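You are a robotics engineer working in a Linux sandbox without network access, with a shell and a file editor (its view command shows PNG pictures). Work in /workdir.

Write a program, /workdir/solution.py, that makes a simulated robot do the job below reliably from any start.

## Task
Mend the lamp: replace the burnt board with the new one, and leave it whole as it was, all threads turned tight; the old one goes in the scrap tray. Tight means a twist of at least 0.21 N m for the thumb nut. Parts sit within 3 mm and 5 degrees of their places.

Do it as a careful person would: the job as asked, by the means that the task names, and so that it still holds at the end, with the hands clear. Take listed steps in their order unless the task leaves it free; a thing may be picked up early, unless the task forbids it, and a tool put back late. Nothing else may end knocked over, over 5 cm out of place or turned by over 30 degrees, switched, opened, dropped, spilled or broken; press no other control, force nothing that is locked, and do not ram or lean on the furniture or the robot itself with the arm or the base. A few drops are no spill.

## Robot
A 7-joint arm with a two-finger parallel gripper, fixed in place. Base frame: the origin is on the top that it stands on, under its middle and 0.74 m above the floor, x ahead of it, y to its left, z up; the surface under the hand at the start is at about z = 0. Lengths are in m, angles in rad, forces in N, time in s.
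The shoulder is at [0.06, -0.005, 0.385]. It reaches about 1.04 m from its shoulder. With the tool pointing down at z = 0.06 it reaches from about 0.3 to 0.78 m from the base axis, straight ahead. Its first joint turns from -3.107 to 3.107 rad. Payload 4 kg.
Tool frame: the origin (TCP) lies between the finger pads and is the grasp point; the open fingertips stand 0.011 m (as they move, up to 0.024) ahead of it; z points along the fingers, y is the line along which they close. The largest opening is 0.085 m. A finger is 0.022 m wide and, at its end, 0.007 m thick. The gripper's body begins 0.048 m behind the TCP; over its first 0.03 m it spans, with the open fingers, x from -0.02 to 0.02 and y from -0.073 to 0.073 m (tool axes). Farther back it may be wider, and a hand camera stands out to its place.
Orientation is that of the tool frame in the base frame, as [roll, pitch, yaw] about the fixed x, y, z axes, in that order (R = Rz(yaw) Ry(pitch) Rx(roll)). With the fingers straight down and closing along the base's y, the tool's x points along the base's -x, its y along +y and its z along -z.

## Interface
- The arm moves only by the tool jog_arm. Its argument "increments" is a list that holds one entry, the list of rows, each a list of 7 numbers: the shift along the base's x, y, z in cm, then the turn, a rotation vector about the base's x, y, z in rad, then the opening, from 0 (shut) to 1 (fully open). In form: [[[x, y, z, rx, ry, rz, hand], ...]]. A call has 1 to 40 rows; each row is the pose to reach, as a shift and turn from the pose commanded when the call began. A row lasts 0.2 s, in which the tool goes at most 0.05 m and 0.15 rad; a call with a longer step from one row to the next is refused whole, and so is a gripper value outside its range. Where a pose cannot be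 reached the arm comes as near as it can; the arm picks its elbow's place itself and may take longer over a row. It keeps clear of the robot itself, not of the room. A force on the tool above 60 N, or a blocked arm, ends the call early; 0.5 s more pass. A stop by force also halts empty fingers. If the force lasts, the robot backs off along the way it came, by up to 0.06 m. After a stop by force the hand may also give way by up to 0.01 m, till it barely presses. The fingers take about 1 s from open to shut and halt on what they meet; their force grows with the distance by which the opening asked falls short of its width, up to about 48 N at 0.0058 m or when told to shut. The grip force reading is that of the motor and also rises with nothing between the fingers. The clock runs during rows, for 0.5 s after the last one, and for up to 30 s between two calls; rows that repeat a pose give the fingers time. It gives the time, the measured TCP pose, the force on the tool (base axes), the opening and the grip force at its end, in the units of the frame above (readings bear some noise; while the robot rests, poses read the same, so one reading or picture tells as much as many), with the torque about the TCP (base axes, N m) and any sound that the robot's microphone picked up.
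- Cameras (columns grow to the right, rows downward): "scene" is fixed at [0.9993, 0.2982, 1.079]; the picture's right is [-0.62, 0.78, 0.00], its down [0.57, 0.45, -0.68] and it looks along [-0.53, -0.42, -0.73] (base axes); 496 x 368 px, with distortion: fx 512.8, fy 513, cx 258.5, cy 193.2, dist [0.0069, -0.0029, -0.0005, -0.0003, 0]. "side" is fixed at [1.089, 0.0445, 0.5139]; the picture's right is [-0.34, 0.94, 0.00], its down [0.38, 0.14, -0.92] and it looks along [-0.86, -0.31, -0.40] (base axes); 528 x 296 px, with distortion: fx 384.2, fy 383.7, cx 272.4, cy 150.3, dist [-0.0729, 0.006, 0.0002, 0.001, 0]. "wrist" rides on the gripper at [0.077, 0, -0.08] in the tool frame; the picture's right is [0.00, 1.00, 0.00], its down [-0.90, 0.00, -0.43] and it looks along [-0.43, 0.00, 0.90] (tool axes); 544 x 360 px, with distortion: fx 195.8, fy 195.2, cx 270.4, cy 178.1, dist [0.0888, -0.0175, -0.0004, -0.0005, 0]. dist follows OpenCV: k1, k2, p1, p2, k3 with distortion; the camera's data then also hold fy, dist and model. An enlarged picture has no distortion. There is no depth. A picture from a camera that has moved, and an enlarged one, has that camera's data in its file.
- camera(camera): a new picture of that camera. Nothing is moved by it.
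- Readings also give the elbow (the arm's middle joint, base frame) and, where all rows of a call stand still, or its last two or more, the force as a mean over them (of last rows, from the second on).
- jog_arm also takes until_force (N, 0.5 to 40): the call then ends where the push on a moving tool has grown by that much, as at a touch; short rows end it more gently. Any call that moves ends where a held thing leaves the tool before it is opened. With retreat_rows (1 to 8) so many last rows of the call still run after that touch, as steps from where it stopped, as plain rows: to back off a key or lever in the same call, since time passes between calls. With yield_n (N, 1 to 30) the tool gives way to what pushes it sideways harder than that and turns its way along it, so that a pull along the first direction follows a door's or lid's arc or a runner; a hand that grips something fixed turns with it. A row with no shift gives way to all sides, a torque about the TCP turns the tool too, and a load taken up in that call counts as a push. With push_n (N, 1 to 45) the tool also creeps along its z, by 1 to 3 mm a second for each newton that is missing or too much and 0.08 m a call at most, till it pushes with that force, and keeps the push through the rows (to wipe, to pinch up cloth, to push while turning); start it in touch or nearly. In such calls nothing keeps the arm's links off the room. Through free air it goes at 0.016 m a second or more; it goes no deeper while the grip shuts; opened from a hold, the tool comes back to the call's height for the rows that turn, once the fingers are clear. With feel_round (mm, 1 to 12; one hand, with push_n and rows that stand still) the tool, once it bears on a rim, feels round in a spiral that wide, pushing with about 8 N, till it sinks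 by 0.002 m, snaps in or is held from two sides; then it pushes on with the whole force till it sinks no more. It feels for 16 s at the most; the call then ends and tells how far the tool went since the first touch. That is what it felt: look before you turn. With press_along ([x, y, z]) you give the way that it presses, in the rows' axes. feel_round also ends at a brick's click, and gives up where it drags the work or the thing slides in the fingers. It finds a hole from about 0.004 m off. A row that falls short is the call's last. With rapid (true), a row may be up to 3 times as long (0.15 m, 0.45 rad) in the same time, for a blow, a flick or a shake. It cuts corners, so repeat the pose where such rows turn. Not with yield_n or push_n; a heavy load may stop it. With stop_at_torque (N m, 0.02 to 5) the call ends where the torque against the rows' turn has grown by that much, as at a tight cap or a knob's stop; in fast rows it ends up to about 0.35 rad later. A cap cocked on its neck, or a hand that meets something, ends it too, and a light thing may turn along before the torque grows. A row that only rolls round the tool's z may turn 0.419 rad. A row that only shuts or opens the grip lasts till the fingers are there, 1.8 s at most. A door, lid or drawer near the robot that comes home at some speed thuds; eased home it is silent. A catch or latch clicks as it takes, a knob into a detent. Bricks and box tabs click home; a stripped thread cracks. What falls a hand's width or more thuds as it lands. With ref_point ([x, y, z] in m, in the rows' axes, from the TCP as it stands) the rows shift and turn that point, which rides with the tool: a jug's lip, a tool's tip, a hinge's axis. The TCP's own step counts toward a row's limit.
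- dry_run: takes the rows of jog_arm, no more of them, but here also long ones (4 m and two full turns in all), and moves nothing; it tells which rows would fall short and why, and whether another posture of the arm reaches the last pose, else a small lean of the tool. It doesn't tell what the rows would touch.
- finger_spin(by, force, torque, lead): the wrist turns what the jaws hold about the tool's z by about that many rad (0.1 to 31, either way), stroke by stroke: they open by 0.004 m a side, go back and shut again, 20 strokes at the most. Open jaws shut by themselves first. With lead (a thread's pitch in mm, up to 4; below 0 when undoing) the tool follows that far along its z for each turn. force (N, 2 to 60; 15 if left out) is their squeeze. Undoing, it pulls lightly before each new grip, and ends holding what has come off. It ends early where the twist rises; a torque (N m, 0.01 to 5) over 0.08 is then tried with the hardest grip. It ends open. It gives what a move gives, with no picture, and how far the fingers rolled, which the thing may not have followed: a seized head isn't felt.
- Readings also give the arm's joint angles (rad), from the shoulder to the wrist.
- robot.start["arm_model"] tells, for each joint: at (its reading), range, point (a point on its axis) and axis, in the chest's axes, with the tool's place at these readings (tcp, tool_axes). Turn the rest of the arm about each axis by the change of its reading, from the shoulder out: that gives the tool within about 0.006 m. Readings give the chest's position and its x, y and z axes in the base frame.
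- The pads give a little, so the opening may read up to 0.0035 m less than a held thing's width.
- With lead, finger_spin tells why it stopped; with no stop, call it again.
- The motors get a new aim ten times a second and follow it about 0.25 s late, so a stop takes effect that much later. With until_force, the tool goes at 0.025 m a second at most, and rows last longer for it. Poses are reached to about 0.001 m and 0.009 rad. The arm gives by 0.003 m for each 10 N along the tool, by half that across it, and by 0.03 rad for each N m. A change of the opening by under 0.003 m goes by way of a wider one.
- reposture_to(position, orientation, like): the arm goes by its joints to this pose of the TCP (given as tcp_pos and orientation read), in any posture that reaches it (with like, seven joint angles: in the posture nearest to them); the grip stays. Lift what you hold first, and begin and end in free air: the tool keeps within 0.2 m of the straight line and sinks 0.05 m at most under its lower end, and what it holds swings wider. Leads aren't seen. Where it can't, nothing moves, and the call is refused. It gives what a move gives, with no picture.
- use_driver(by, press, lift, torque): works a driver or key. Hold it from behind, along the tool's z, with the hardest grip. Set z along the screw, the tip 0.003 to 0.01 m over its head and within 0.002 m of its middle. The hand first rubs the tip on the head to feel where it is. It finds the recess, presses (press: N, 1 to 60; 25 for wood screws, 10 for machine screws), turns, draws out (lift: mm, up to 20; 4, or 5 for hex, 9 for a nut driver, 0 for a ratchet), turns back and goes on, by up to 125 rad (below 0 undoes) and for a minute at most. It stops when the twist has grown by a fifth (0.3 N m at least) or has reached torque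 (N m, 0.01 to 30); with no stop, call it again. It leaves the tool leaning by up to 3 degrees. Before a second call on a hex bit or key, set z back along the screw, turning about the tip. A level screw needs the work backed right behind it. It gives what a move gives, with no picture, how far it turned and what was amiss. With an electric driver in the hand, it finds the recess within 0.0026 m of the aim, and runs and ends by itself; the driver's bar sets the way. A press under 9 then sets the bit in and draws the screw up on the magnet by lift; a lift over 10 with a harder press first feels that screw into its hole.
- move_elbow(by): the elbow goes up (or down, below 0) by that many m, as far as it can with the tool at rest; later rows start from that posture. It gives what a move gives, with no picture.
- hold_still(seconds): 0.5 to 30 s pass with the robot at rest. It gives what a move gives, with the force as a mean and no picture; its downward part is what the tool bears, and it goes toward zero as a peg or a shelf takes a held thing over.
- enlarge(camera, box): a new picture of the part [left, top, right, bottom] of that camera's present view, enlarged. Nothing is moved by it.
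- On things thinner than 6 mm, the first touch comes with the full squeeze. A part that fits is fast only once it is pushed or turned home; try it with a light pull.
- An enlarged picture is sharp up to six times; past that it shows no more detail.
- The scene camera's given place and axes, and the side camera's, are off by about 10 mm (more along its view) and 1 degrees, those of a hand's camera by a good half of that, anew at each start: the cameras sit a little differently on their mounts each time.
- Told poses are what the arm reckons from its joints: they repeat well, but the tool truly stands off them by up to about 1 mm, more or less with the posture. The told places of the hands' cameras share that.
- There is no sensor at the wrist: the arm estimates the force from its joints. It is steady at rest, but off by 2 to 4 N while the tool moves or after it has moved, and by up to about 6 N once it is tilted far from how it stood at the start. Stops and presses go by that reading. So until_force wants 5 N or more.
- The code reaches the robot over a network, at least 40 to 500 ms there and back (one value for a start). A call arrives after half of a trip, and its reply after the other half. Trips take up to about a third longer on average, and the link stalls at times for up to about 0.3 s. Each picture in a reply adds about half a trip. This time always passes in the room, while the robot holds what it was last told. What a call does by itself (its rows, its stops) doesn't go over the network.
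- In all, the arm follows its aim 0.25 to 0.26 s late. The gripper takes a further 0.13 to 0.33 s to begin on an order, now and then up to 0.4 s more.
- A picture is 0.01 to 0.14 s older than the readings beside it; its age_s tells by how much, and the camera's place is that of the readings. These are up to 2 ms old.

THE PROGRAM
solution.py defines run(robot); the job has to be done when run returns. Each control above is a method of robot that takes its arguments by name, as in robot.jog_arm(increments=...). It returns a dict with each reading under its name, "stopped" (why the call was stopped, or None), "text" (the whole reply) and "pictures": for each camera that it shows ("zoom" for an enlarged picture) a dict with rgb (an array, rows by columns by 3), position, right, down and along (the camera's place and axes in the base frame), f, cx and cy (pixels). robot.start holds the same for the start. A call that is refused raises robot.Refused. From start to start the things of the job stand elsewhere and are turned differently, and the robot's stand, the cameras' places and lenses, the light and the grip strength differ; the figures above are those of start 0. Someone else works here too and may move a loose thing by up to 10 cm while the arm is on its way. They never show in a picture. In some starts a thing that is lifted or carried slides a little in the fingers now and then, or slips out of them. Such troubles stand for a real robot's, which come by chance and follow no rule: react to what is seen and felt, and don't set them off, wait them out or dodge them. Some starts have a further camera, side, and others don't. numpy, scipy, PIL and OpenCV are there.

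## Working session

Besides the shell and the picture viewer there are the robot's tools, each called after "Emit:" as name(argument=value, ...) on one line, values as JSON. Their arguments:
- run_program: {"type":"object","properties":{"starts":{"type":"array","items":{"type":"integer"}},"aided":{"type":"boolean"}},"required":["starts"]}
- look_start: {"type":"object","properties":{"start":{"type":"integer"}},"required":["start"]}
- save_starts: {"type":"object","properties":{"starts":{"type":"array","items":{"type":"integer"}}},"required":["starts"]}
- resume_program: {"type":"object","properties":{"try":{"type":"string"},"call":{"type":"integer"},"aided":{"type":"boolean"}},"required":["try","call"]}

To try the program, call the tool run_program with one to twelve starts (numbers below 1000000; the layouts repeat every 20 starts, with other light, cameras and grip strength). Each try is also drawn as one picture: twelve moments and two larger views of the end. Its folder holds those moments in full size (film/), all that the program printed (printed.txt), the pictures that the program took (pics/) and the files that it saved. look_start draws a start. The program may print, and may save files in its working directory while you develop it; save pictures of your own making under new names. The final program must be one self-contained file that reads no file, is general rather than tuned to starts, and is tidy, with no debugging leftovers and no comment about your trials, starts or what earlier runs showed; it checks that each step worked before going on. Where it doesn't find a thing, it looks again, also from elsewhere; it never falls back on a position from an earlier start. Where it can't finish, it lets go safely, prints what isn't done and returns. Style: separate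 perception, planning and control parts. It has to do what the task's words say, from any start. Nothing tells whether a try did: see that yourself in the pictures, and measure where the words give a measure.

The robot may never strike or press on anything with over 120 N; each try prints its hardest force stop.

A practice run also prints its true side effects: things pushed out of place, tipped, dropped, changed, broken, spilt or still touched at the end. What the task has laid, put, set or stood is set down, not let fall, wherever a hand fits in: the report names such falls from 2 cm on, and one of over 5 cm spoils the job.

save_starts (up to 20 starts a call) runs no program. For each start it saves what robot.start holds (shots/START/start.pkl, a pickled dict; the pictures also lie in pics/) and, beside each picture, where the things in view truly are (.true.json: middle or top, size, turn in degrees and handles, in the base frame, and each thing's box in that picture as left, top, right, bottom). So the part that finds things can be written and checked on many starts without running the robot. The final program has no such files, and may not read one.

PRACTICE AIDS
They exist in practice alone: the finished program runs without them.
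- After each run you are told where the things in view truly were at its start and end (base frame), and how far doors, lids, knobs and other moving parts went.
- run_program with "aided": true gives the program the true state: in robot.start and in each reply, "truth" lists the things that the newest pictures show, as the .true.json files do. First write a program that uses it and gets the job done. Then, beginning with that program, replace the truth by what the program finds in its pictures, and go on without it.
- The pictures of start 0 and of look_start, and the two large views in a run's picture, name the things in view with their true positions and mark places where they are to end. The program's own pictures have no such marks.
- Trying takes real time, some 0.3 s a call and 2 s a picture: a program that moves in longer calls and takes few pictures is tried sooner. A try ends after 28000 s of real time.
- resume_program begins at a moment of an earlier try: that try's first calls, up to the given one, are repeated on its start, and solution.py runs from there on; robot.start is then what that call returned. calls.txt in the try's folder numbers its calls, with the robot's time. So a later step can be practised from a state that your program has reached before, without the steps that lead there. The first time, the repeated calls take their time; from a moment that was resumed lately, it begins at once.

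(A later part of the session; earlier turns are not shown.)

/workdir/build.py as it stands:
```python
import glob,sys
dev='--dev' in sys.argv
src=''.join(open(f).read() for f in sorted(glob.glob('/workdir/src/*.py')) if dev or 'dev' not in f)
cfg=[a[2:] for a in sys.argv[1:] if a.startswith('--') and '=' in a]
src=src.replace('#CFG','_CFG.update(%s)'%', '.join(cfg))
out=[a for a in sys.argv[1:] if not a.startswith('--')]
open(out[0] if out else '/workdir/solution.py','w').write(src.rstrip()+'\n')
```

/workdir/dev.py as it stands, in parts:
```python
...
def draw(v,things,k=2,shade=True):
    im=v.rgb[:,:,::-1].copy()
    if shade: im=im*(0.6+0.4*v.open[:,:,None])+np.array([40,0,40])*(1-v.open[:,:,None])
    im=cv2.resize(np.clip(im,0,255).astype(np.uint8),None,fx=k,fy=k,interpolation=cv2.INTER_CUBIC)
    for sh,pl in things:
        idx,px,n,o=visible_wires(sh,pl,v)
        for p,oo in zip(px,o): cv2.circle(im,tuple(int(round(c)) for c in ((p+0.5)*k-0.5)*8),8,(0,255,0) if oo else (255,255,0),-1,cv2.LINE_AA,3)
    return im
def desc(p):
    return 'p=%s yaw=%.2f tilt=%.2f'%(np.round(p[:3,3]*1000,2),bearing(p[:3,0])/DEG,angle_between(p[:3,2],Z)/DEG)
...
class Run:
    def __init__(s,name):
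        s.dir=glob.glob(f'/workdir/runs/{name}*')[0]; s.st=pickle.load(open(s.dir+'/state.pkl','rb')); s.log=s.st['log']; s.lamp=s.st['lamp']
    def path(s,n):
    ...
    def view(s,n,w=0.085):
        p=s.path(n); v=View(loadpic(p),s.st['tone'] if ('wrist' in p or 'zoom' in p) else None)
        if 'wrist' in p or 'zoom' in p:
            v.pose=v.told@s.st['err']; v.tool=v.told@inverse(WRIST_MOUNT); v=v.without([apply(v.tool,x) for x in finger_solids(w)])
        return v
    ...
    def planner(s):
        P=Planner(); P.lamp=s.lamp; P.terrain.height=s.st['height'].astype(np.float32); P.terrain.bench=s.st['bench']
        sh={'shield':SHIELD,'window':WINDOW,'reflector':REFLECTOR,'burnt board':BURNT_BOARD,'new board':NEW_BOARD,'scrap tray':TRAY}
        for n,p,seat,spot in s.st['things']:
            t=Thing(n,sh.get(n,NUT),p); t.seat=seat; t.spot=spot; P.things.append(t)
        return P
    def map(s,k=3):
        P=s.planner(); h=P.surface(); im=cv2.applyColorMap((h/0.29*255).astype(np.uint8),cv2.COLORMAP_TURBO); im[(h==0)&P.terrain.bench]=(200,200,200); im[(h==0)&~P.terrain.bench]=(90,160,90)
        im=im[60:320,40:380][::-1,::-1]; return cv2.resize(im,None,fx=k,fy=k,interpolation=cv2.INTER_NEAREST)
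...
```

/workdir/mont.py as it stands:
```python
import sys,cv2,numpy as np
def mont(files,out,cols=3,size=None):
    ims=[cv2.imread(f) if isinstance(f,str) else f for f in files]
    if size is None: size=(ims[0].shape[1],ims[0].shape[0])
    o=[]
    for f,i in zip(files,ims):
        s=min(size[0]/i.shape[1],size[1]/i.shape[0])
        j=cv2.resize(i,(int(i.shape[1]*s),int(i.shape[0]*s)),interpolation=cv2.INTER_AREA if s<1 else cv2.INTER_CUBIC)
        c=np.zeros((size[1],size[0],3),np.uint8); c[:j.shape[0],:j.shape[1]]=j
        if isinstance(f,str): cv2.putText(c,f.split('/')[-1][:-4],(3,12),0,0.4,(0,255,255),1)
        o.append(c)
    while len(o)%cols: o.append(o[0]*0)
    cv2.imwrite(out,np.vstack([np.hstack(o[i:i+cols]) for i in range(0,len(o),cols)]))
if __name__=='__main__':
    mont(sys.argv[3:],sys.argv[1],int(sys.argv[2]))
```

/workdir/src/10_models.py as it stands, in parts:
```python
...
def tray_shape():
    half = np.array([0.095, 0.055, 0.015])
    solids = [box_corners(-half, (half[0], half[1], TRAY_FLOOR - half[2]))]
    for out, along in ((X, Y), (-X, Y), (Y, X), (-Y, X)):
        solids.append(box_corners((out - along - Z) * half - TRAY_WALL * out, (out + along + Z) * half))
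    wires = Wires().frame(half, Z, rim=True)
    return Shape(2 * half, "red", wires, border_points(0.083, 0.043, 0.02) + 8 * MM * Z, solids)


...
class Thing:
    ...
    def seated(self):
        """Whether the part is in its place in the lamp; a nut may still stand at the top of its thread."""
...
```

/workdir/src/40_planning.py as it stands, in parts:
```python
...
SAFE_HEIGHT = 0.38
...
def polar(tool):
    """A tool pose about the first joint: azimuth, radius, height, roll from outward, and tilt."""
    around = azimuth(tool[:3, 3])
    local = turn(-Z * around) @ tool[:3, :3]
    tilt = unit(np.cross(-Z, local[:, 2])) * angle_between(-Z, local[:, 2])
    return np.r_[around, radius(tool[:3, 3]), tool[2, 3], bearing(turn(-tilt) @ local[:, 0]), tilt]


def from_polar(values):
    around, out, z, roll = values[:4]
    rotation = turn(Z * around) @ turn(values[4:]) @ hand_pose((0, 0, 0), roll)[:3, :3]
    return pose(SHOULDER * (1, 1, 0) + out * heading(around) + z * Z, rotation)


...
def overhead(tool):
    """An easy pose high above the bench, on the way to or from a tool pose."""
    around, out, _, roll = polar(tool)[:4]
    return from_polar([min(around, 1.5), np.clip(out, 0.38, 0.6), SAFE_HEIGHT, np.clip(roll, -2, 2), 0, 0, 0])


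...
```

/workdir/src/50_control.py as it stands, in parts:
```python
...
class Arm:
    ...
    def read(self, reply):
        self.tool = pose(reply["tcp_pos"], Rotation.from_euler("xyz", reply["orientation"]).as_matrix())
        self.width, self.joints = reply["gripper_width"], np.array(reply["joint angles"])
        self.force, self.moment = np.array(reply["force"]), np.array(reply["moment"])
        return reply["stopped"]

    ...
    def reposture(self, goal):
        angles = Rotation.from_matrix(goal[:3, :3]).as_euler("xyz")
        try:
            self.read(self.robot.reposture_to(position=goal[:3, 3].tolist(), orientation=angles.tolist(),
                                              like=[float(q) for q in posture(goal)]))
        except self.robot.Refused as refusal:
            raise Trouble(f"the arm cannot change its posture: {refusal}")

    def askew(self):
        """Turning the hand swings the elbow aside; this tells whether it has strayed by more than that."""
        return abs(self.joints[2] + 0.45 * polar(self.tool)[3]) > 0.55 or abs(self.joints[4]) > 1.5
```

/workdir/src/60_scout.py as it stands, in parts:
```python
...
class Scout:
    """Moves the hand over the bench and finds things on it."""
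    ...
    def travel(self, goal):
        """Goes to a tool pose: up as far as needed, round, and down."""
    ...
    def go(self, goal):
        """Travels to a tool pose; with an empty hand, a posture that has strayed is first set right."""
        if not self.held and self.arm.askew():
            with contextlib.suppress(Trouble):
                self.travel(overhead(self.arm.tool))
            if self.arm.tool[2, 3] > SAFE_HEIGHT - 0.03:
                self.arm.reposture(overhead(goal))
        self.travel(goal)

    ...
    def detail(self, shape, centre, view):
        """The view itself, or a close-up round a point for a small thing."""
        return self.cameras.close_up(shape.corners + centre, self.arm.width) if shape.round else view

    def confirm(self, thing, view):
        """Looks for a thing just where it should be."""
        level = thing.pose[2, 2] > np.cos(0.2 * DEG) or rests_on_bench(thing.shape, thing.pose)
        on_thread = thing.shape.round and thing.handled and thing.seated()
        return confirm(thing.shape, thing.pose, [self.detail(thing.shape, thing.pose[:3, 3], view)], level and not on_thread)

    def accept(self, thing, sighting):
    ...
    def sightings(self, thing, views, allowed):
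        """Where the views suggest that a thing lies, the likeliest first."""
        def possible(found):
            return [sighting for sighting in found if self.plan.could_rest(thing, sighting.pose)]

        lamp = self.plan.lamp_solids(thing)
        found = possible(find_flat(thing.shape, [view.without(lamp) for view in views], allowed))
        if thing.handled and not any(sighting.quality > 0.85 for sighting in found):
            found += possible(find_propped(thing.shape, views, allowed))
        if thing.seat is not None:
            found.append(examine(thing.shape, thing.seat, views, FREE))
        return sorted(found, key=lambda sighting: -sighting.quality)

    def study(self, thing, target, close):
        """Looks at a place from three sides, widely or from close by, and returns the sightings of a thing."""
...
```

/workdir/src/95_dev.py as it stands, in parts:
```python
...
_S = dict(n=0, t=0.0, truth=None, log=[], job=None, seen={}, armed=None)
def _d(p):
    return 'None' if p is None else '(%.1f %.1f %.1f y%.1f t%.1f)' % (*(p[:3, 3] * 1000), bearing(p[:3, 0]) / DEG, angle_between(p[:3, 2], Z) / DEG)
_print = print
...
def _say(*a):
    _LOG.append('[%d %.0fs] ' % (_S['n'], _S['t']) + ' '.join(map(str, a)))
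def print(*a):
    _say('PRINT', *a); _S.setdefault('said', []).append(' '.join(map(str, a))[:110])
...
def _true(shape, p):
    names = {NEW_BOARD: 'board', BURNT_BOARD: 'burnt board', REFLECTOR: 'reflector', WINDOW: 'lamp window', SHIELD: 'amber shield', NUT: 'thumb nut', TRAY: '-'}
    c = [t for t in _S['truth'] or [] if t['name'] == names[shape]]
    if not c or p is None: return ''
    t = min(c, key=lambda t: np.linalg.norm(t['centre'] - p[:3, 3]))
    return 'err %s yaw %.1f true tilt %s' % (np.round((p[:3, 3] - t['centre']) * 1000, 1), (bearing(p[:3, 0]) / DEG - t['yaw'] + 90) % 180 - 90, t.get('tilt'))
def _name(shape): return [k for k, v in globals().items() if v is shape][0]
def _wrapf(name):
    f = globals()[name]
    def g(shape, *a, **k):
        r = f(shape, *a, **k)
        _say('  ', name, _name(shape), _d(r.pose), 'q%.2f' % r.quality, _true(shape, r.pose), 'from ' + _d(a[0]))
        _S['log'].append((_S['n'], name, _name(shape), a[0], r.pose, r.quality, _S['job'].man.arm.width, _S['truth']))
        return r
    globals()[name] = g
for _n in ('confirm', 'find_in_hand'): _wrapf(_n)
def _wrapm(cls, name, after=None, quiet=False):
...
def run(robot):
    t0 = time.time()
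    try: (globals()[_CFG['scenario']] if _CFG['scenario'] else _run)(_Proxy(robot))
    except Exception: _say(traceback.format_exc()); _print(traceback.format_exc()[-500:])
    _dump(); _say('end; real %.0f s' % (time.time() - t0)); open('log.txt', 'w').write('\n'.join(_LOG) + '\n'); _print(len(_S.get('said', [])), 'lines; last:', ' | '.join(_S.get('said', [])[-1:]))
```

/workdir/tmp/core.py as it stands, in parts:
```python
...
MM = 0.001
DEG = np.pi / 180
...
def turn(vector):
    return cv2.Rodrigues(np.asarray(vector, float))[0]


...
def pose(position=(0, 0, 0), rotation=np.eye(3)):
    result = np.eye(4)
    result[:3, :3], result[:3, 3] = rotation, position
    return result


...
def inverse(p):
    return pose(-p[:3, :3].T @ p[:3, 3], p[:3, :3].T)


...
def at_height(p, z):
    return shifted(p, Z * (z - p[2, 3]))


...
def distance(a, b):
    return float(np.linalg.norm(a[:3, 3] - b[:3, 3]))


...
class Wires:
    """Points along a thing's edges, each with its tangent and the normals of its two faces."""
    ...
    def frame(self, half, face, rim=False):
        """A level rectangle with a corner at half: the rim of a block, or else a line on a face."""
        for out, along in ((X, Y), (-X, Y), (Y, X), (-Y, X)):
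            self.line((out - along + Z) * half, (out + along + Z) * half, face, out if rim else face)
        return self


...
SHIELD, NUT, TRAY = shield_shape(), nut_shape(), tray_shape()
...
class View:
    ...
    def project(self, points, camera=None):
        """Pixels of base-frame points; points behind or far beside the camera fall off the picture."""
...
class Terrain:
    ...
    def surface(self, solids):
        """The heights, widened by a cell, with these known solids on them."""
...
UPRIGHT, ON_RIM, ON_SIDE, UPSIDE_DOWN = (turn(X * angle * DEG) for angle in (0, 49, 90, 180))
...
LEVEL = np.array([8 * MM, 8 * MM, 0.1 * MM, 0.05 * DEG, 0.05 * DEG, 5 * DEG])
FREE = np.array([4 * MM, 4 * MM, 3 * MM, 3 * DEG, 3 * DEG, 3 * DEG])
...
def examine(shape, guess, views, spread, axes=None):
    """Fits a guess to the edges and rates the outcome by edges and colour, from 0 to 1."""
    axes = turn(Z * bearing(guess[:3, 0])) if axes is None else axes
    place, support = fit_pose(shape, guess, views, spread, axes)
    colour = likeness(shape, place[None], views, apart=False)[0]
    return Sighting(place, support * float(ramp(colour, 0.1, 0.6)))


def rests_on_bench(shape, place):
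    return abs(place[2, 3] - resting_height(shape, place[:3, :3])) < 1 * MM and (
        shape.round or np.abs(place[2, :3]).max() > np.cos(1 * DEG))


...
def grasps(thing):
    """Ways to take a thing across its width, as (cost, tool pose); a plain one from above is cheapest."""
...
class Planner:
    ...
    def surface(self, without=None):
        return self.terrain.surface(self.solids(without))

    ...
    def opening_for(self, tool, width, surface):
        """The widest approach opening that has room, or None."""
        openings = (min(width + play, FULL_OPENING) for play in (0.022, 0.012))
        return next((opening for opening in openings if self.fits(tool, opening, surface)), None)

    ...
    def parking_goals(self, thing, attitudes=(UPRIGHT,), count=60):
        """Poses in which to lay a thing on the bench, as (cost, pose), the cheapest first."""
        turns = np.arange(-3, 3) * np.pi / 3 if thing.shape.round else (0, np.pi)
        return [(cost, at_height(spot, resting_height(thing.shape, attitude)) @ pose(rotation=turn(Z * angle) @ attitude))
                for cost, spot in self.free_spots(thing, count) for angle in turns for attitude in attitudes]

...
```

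```bash
cd /workdir && python3 - <<'EOF'
from dev import *
R=Run('018_start1'); P=R.planner(); T={t.name:t for t in P.things}; a=T['first thumb nut']; print(desc(a.pose))
side=[ON_SIDE @ turn(Z * spin) for spin in np.arange(4) * np.pi / 2]
g=P.parking_goals(a,side); print(len(g), {tuple(x[1][:2,3].round(2)) for x in g[::24]})
s=P.surface(a); print([(round(c,2),P.opening_for(t,.028,s) is not None) for c,t in grasps(a) if c>.5 and c<.53 or c>1])
mont([R.map(2),Run('018_start7').map(2)],'tmp/m.png',2,(680,520))
EOF
```

```text
p=[ 439.69 -174.5   112.99] yaw=-44.58 tilt=0.00
1440 {(np.float64(0.56), np.float64(-0.23)), (np.float64(0.52), np.float64(-0.25)), (np.float64(0.5), np.float64(-0.29)), (np.float64(0.53), np.float64(-0.22)), (np.float64(0.63), np.float64(-0.18)), (np.float64(0.67), np.float64(-0.17)), (np.float64(0.54), np.float64(-0.27)), (np.float64(0.58), np.float64(-0.23)), (np.float64(0.54), np.float64(-0.19)), (np.float64(0.6), np.float64(-0.19)), (np.float64(0.57), np.float64(-0.26)), (np.float64(0.57), np.float64(-0.18)), (np.float64(0.51), np.float64(-0.28)), (np.float64(0.48), np.float64(-0.27)), (np.float64(0.55), np.float64(-0.26)), (np.float64(0.64), np.float64(-0.17)), (np.float64(0.55), np.float64(-0.18)), (np.float64(0.52), np.float64(-0.27)), (np.float64(0.59), np.float64(-0.22)), (np.float64(0.61), np.float64(-0.18)), (np.float64(0.49), np.float64(-0.26)), (np.float64(0.56), np.float64(-0.25)), (np.float64(0.56), np.float64(-0.17)), (np.float64(0.53), np.float64(-0.24)), (np.float64(0.54), np.float64(-0.21)), (np.float64(0.68), np.float64(-0.16)), (np.float64(0.58), np.float64(-0.25)), (np.float64(0.57), np.float64(-0.2)), (np.float64(0.58), np.float64(-0.17)), (np.float64(0.6), np.float64(-0.21)), (np.float64(0.55), np.float64(-0.2)), (np.float64(0.61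), np.float64(-0.2)), (np.float64(0.59), np.float64(-0.24)), (np.float64(0.49), np.float64(-0.28)), (np.float64(0.56), np.float64(-0.27)), (np.float64(0.53), np.float64(-0.26)), (np.float64(0.62), np.float64(-0.17)), (np.float64(0.52), np.float64(-0.29)), (np.float64(0.54), np.float64(-0.23)), (np.float64(0.56), np.float64(-0.19)), (np.float64(0.57), np.float64(-0.22)), (np.float64(0.58), np.float64(-0.19)), (np.float64(0.67), np.float64(-0.14)), (np.float64(0.55), np.float64(-0.22)), (np.float64(0.44), np.float64(-0.26)), (np.float64(0.66), np.float64(-0.16)), (np.float64(0.62), np.float64(-0.19)), (np.float64(0.59), np.float64(-0.18)), (np.float64(0.52), np.float64(-0.23)), (np.float64(0.53), np.float64(-0.28)), (np.float64(0.5), np.float64(-0.27)), (np.float64(0.63), np.float64(-0.16)), (np.float64(0.54), np.float64(-0.25)), (np.float64(0.56), np.float64(-0.21)), (np.float64(0.57), np.float64(-0.24)), (np.float64(0.6), np.float64(-0.17)), (np.float64(0.58), np.float64(-0.21)), (np.float64(0.51), np.float64(-0.26)), (np.float64(0.55), np.float64(-0.24)), (np.float64(0.59), np.float64(-0.2))}
[(np.float64(0.52), True), (np.float64(0.52), True), (np.float64(1.05), False), (np.float64(0.52), True), (np.float64(0.52), True), (np.float64(1.05), False), (np.float64(0.52), True), (np.float64(0.52), True), (np.float64(1.05), True), (np.float64(0.52), False), (np.float64(0.52), True), (np.float64(1.05), True), (np.float64(0.52), False), (np.float64(0.52), True), (np.float64(1.05), True), (np.float64(0.52), True), (np.float64(0.52), False), (np.float64(1.05), True), (np.float64(0.52), False), (np.float64(0.52), False), (np.float64(1.05), False), (np.float64(0.52), False), (np.float64(0.52), False), (np.float64(1.05), False), (np.float64(0.52), True), (np.float64(0.52), False), (np.float64(1.05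), False), (np.float64(0.52), True), (np.float64(0.52), True), (np.float64(1.05), False), (np.float64(0.52), True), (np.float64(0.52), True), (np.float64(1.05), False), (np.float64(0.52), True), (np.float64(0.52), True), (np.float64(1.05), True)]
```

View /workdir/tmp/m.png

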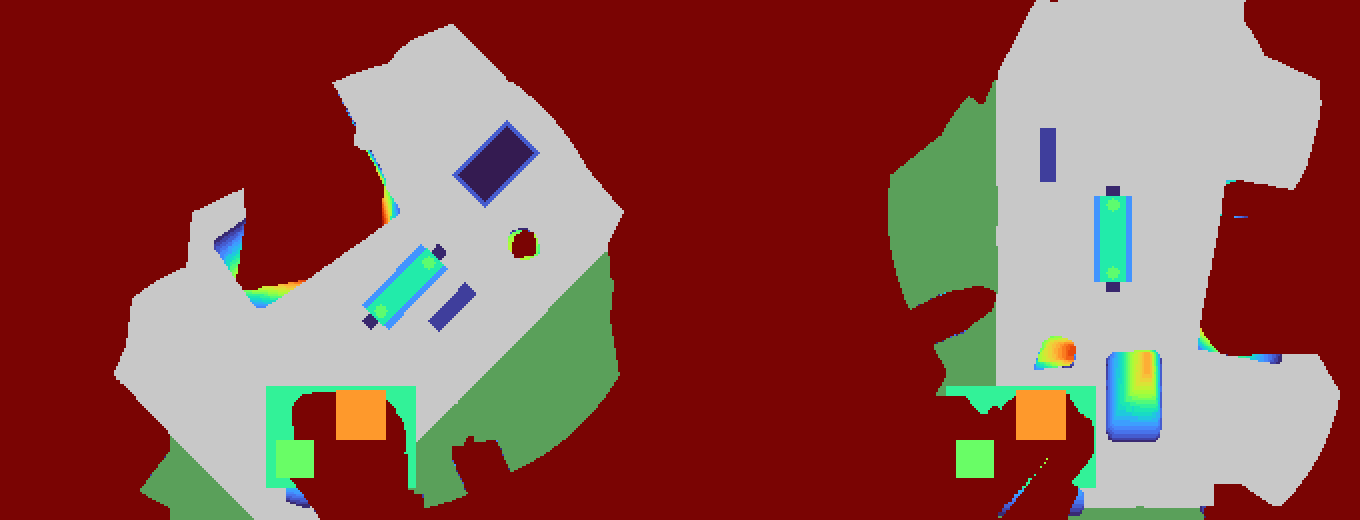

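```bash
cd /workdir && sed -i "s#glob.glob(f'/workdir/runs/{name}\*')\[0\]#f'/workdir/runs/{name}'#" dev.py && python3 - <<'EOF'
from dev import *
ims=[]
for r in ('018_start1','018_start7','018_start3','018_start13','018_start19','018_start6'):
    R=Run(r); e=[e for e in R.log if e[1]=='confirm' and e[2]=='TRAY'][0]; v=R.view(e[0])
    true=R.lamp@pose((.38*np.sign((inverse(R.lamp)@e[4])[0,3]),.053*np.sign((inverse(R.lamp)@e[4])[0,3]),.015))
    s=examine(TRAY,e[3],[v],LEVEL); print(r,'%.2f'%s.quality,(inverse(true)@s.pose)[:3,3]*1000,'%.2f'%e[5],desc(e[4]))
    px=v.project(s.pose[:3,3]); im=draw(v,[(TRAY,s.pose)],2); x,y=np.clip((px*2).astype(int),(230,200),(850,520)); ims.append(im[y-200:y+200,x-230:x+230])
mont(ims,'tmp/m.png',3,(460,400))
EOF
```

```text
018_start1 0.56 [-3.3885  5.3424 -0.013 ] 0.93 p=[557.54 688.36   8.98] yaw=-135.70 tilt=2.36
018_start7 0.71 [ 0.8135 -1.6371 -0.6012] 0.96 p=[ 120.35 -239.59   11.51] yaw=0.12 tilt=1.22
018_start3 0.92 [-3.9453  1.6386 -0.2127] 0.92 p=[727.1  238.08  14.8 ] yaw=179.16 tilt=0.05
018_start13 0.63 [-2.2075 -2.0705  0.0284] 0.96 p=[ 168.57 -241.58    6.23] yaw=-0.09 tilt=1.06
018_start19 0.93 [-0.0962 -0.1643 -0.1274] 0.93 p=[ 686.83 -343.86   14.87] yaw=-45.03 tilt=0.22
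018_start6 0.76 [-1.3771  1.3018 -0.3738] 0.76 p=[779.27 190.73  14.64] yaw=-0.04 tilt=0.31
```

View /workdir/tmp/m.png

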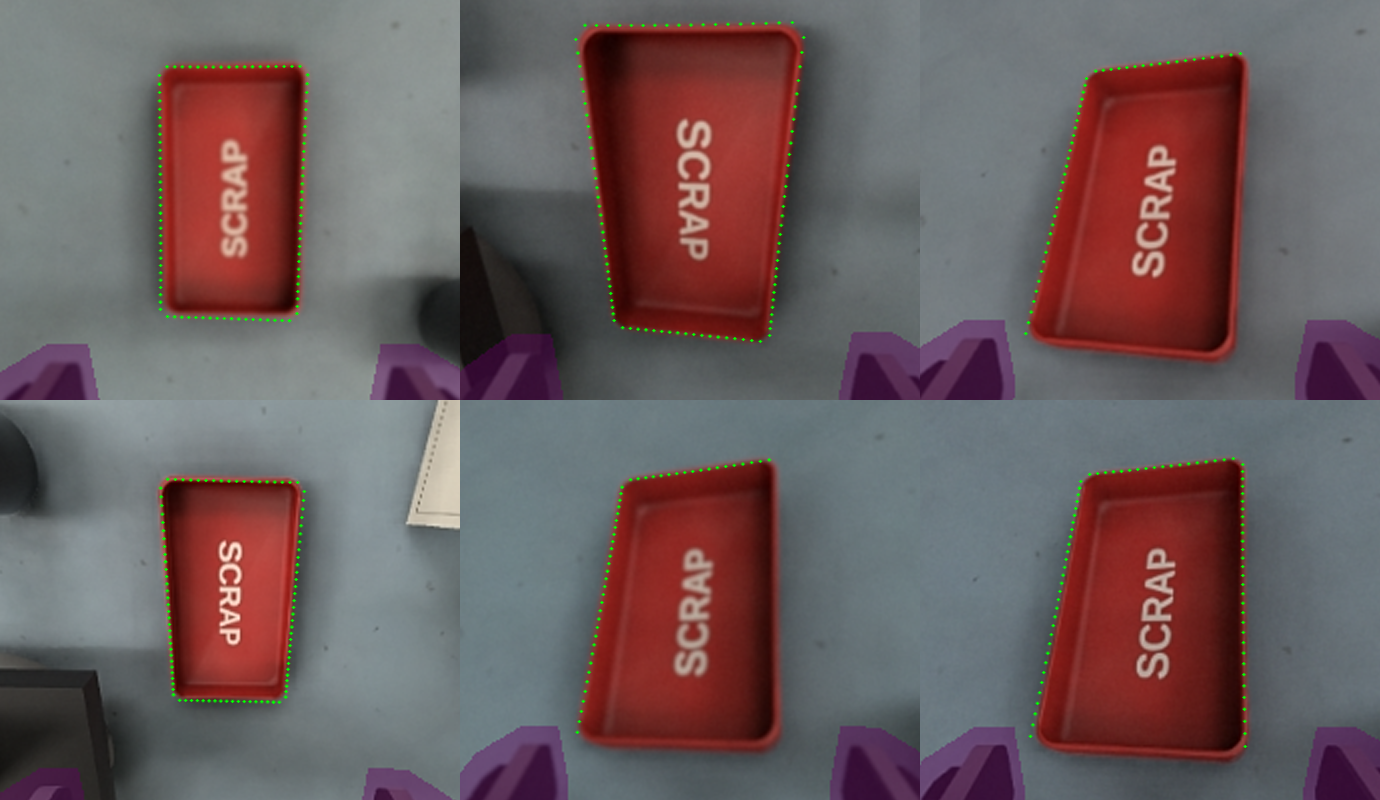

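```bash
cd /workdir && python3 - <<'EOF'
from dev import *
items=[]
for r in ('018_start1','018_start7','018_start3','018_start13','018_start19','018_start6'):
    R=Run(r); e=[e for e in R.log if e[1]=='confirm' and e[2]=='TRAY'][0]; items.append((R.view(e[0]),e[3]))
for hx,hy,top in ((.095,.055,.015),(.094,.054,.015),(.093,.053,.015),(.0925,.0525,.015),(.094,.054,.013),(.093,.053,.014),(.094,.053,.014),(.095,.055,.012)):
  for bottom in (0,1):
    w=Wires().frame(np.array([hx,hy,top]),Z,rim=True)
    if bottom: w.frame(np.array([hx-.002,hy-.002,-.013]),-Z,rim=True)
    TRAY.wires=w.rows
    print(hx,hy,top,bottom,np.array([examine(TRAY,at_height(g,.015),[v],LEVEL).quality for v,g in items]).round(2))
EOF
```

```text
0.095 0.055 0.015 0 [0.56 0.67 0.92 0.66 0.94 0.7 ]
0.095 0.055 0.015 1 [0.56 0.68 0.88 0.66 0.94 0.86]
0.094 0.054 0.015 0 [0.66 0.95 0.92 0.89 0.96 0.93]
0.094 0.054 0.015 1 [0.66 0.95 0.9  0.89 0.91 0.96]
0.093 0.053 0.015 0 [0.84 0.97 0.97 0.9  0.98 0.93]
0.093 0.053 0.015 1 [0.84 0.9  0.77 0.9  0.58 0.85]
0.0925 0.0525 0.015 0 [0.96 0.92 0.97 0.96 0.98 0.96]
0.0925 0.0525 0.015 1 [0.96 0.81 0.79 0.96 0.58 0.93]
0.094 0.054 0.013 0 [0.79 0.94 0.93 0.92 0.97 0.9 ]
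0.094 0.054 0.013 1 [0.79 0.9  0.71 0.92 0.66 0.84]
0.093 0.053 0.014 0 [0.91 0.94 0.98 0.95 0.98 0.95]
0.093 0.053 0.014 1 [0.91 0.81 0.83 0.95 0.59 0.93]
0.094 0.053 0.014 0 [0.77 0.97 0.95 0.92 0.98 0.94]
0.094 0.053 0.014 1 [0.77 0.95 0.91 0.92 0.64 0.91]
0.095 0.055 0.012 0 [0.66 0.95 0.92 0.89 0.96 0.92]
0.095 0.055 0.012 1 [0.66 0.94 0.87 0.89 0.72 0.87]
```

```bash
cd /workdir && python3 - <<'EOF'
def sub(p,a,b):
    s=open(p).read(); assert a in s,(p,a); open(p,'w').write(s.replace(a,b))
sub('src/10_models.py',"wires = Wires().frame(half, Z, rim=True)","wires = Wires().frame(half - (2.3 * MM, 2.3 * MM, 0), Z, rim=True)")
sub('src/40_planning.py','''    around, out, _, roll = polar(tool)[:4]
    return from_polar([min(around, 1.5), np.clip(out, 0.38, 0.6), SAFE_HEIGHT, np.clip(roll, -2, 2), 0, 0, 0])''','''    around, out = polar(tool)[:2]
    return from_polar([min(around, 1.0), np.clip(out, 0.42, 0.6), SAFE_HEIGHT, 0, 0, 0, 0])''')
sub('src/40_planning.py','"""An easy pose high above the bench, on the way to or from a tool pose."""','"""An easy pose high above the bench and clear of the mast, near a tool pose."""')
sub('src/50_control.py',"> 0.55 or abs(self.joints[4]) > 1.5","> 0.8 or abs(self.joints[4]) > 1.7")
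sub('src/60_scout.py','''            with contextlib.suppress(Trouble):
                self.travel(overhead(self.arm.tool))
            if self.arm.tool[2, 3] > SAFE_HEIGHT - 0.03:
                self.arm.reposture(overhead(goal))
''','''            above = overhead(self.arm.tool)
            with contextlib.suppress(Trouble):
                self.travel(above)
            with contextlib.suppress(Trouble):
                if self.arm.tool[2, 3] > SAFE_HEIGHT - 0.03:
                    self.arm.reposture(above)
''')
sub('src/60_scout.py','''        level = thing.pose[2, 2] > np.cos(0.2 * DEG) or rests_on_bench(thing.shape, thing.pose)
        on_thread = thing.shape.round and thing.handled and thing.seated()
        return confirm(thing.shape, thing.pose, [self.detail(thing.shape, thing.pose[:3, 3], view)], level and not on_thread)
''','''        views = [self.detail(thing.shape, thing.pose[:3, 3], view)]
        if not thing.handled:
            return examine(thing.shape, thing.pose, views, LEVEL)
        level = thing.pose[2, 2] > np.cos(0.2 * DEG) or rests_on_bench(thing.shape, thing.pose)
        return confirm(thing.shape, thing.pose, views, level and not (thing.shape.round and thing.seated()))
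''')
sub('src/60_scout.py','''        if thing.seat is not None:
            found.append(examine(thing.shape, thing.seat, views, FREE))
        return sorted(found, key=lambda sighting: -sighting.quality)
''','''        if thing.seat is not None:
            found.append(examine(thing.shape, thing.seat, views, FREE))
        overturned = 1.0 if thing.handled else 0.65
        return sorted(found, key=lambda sighting: -sighting.quality * (1 if sighting.pose[2, 2] > 0.7 else overturned))
''')
s=open('src/95_dev.py').read()
s=s.replace("for _n in ('confirm', 'find_in_hand'): _wrapf(_n)","""_wrapf('find_in_hand')
_cf = Scout.confirm
def _confirm(self, thing, view):
    g = thing.pose; r = _cf(self, thing, view)
    _say('   confirm', _name(thing.shape), _d(r.pose), 'q%.2f' % r.quality, _true(thing.shape, r.pose), 'from ' + _d(g) if distance(g, r.pose) > 0.004 else '')
    _S['log'].append((_S['n'], 'confirm', _name(thing.shape), g, r.pose, r.quality, self.arm.width, _S['truth']))
    return r
Scout.confirm = _confirm""")
s=s.replace("_print(traceback.format_exc()[-500:])","_print(traceback.format_exc()[-250:])")
open('src/95_dev.py','w').write(s)
EOF
python3 - <<'EOF'
from dev import *
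R=Run('018_start1'); P=R.planner(); T={t.name:t for t in P.things}; a=T['first thumb nut']; print(desc(a.pose))
side=[ON_SIDE @ turn(Z * spin) for spin in np.arange(4) * np.pi / 2]
g=P.parking_goals(a,side); print(len(g))
s=P.surface(a); print([(round(float(c),1),int(P.opening_for(t,.028,s) is not None)) for c,t in grasps(a) if c>1])
cv2.imwrite('tmp/m.png',R.map(2))
EOF
```

```text
p=[382.5  539.23  10.  ] yaw=-75.59 tilt=0.00
744
[(1.0, 0), (1.0, 0), (1.0, 0), (1.0, 0), (1.0, 0), (1.0, 0), (1.0, 0), (1.0, 0), (1.0, 0), (1.0, 0), (1.0, 0), (1.0, 0)]
```

View /workdir/tmp/m.png

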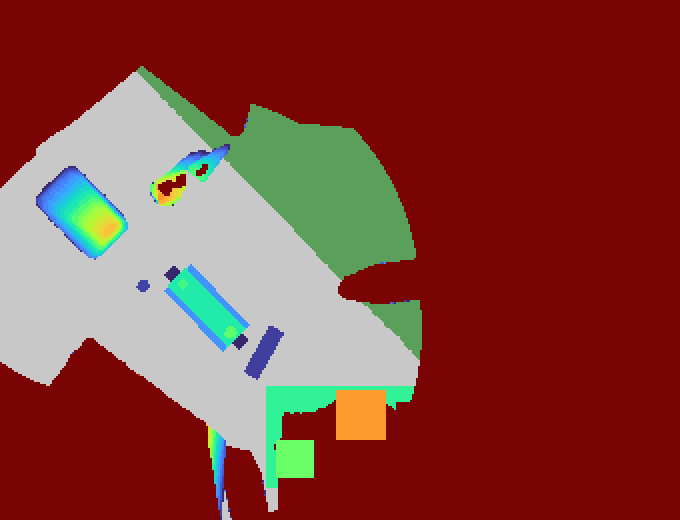

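```bash
cd /workdir && wc -l src/*.py && ls runs | tail -20
```

```text
   138 src/00_head.py
   210 src/10_models.py
   250 src/20_vision.py
   176 src/25_colour.py
   104 src/30_recognise.py
   381 src/40_planning.py
   105 src/50_control.py
   135 src/60_scout.py
   265 src/65_hands.py
   167 src/70_job.py
   101 src/95_dev.py
    38 src/96_dev_scen.py
  2070 total
014_start1
014_start13
014_start16
014_start2
014_start3
014_start4
014_start5
014_start6
014_start7
014_start8
014_start9
015_start6
016_start3
017_start3
018_start1
018_start13
018_start19
018_start3
018_start6
018_start7
```

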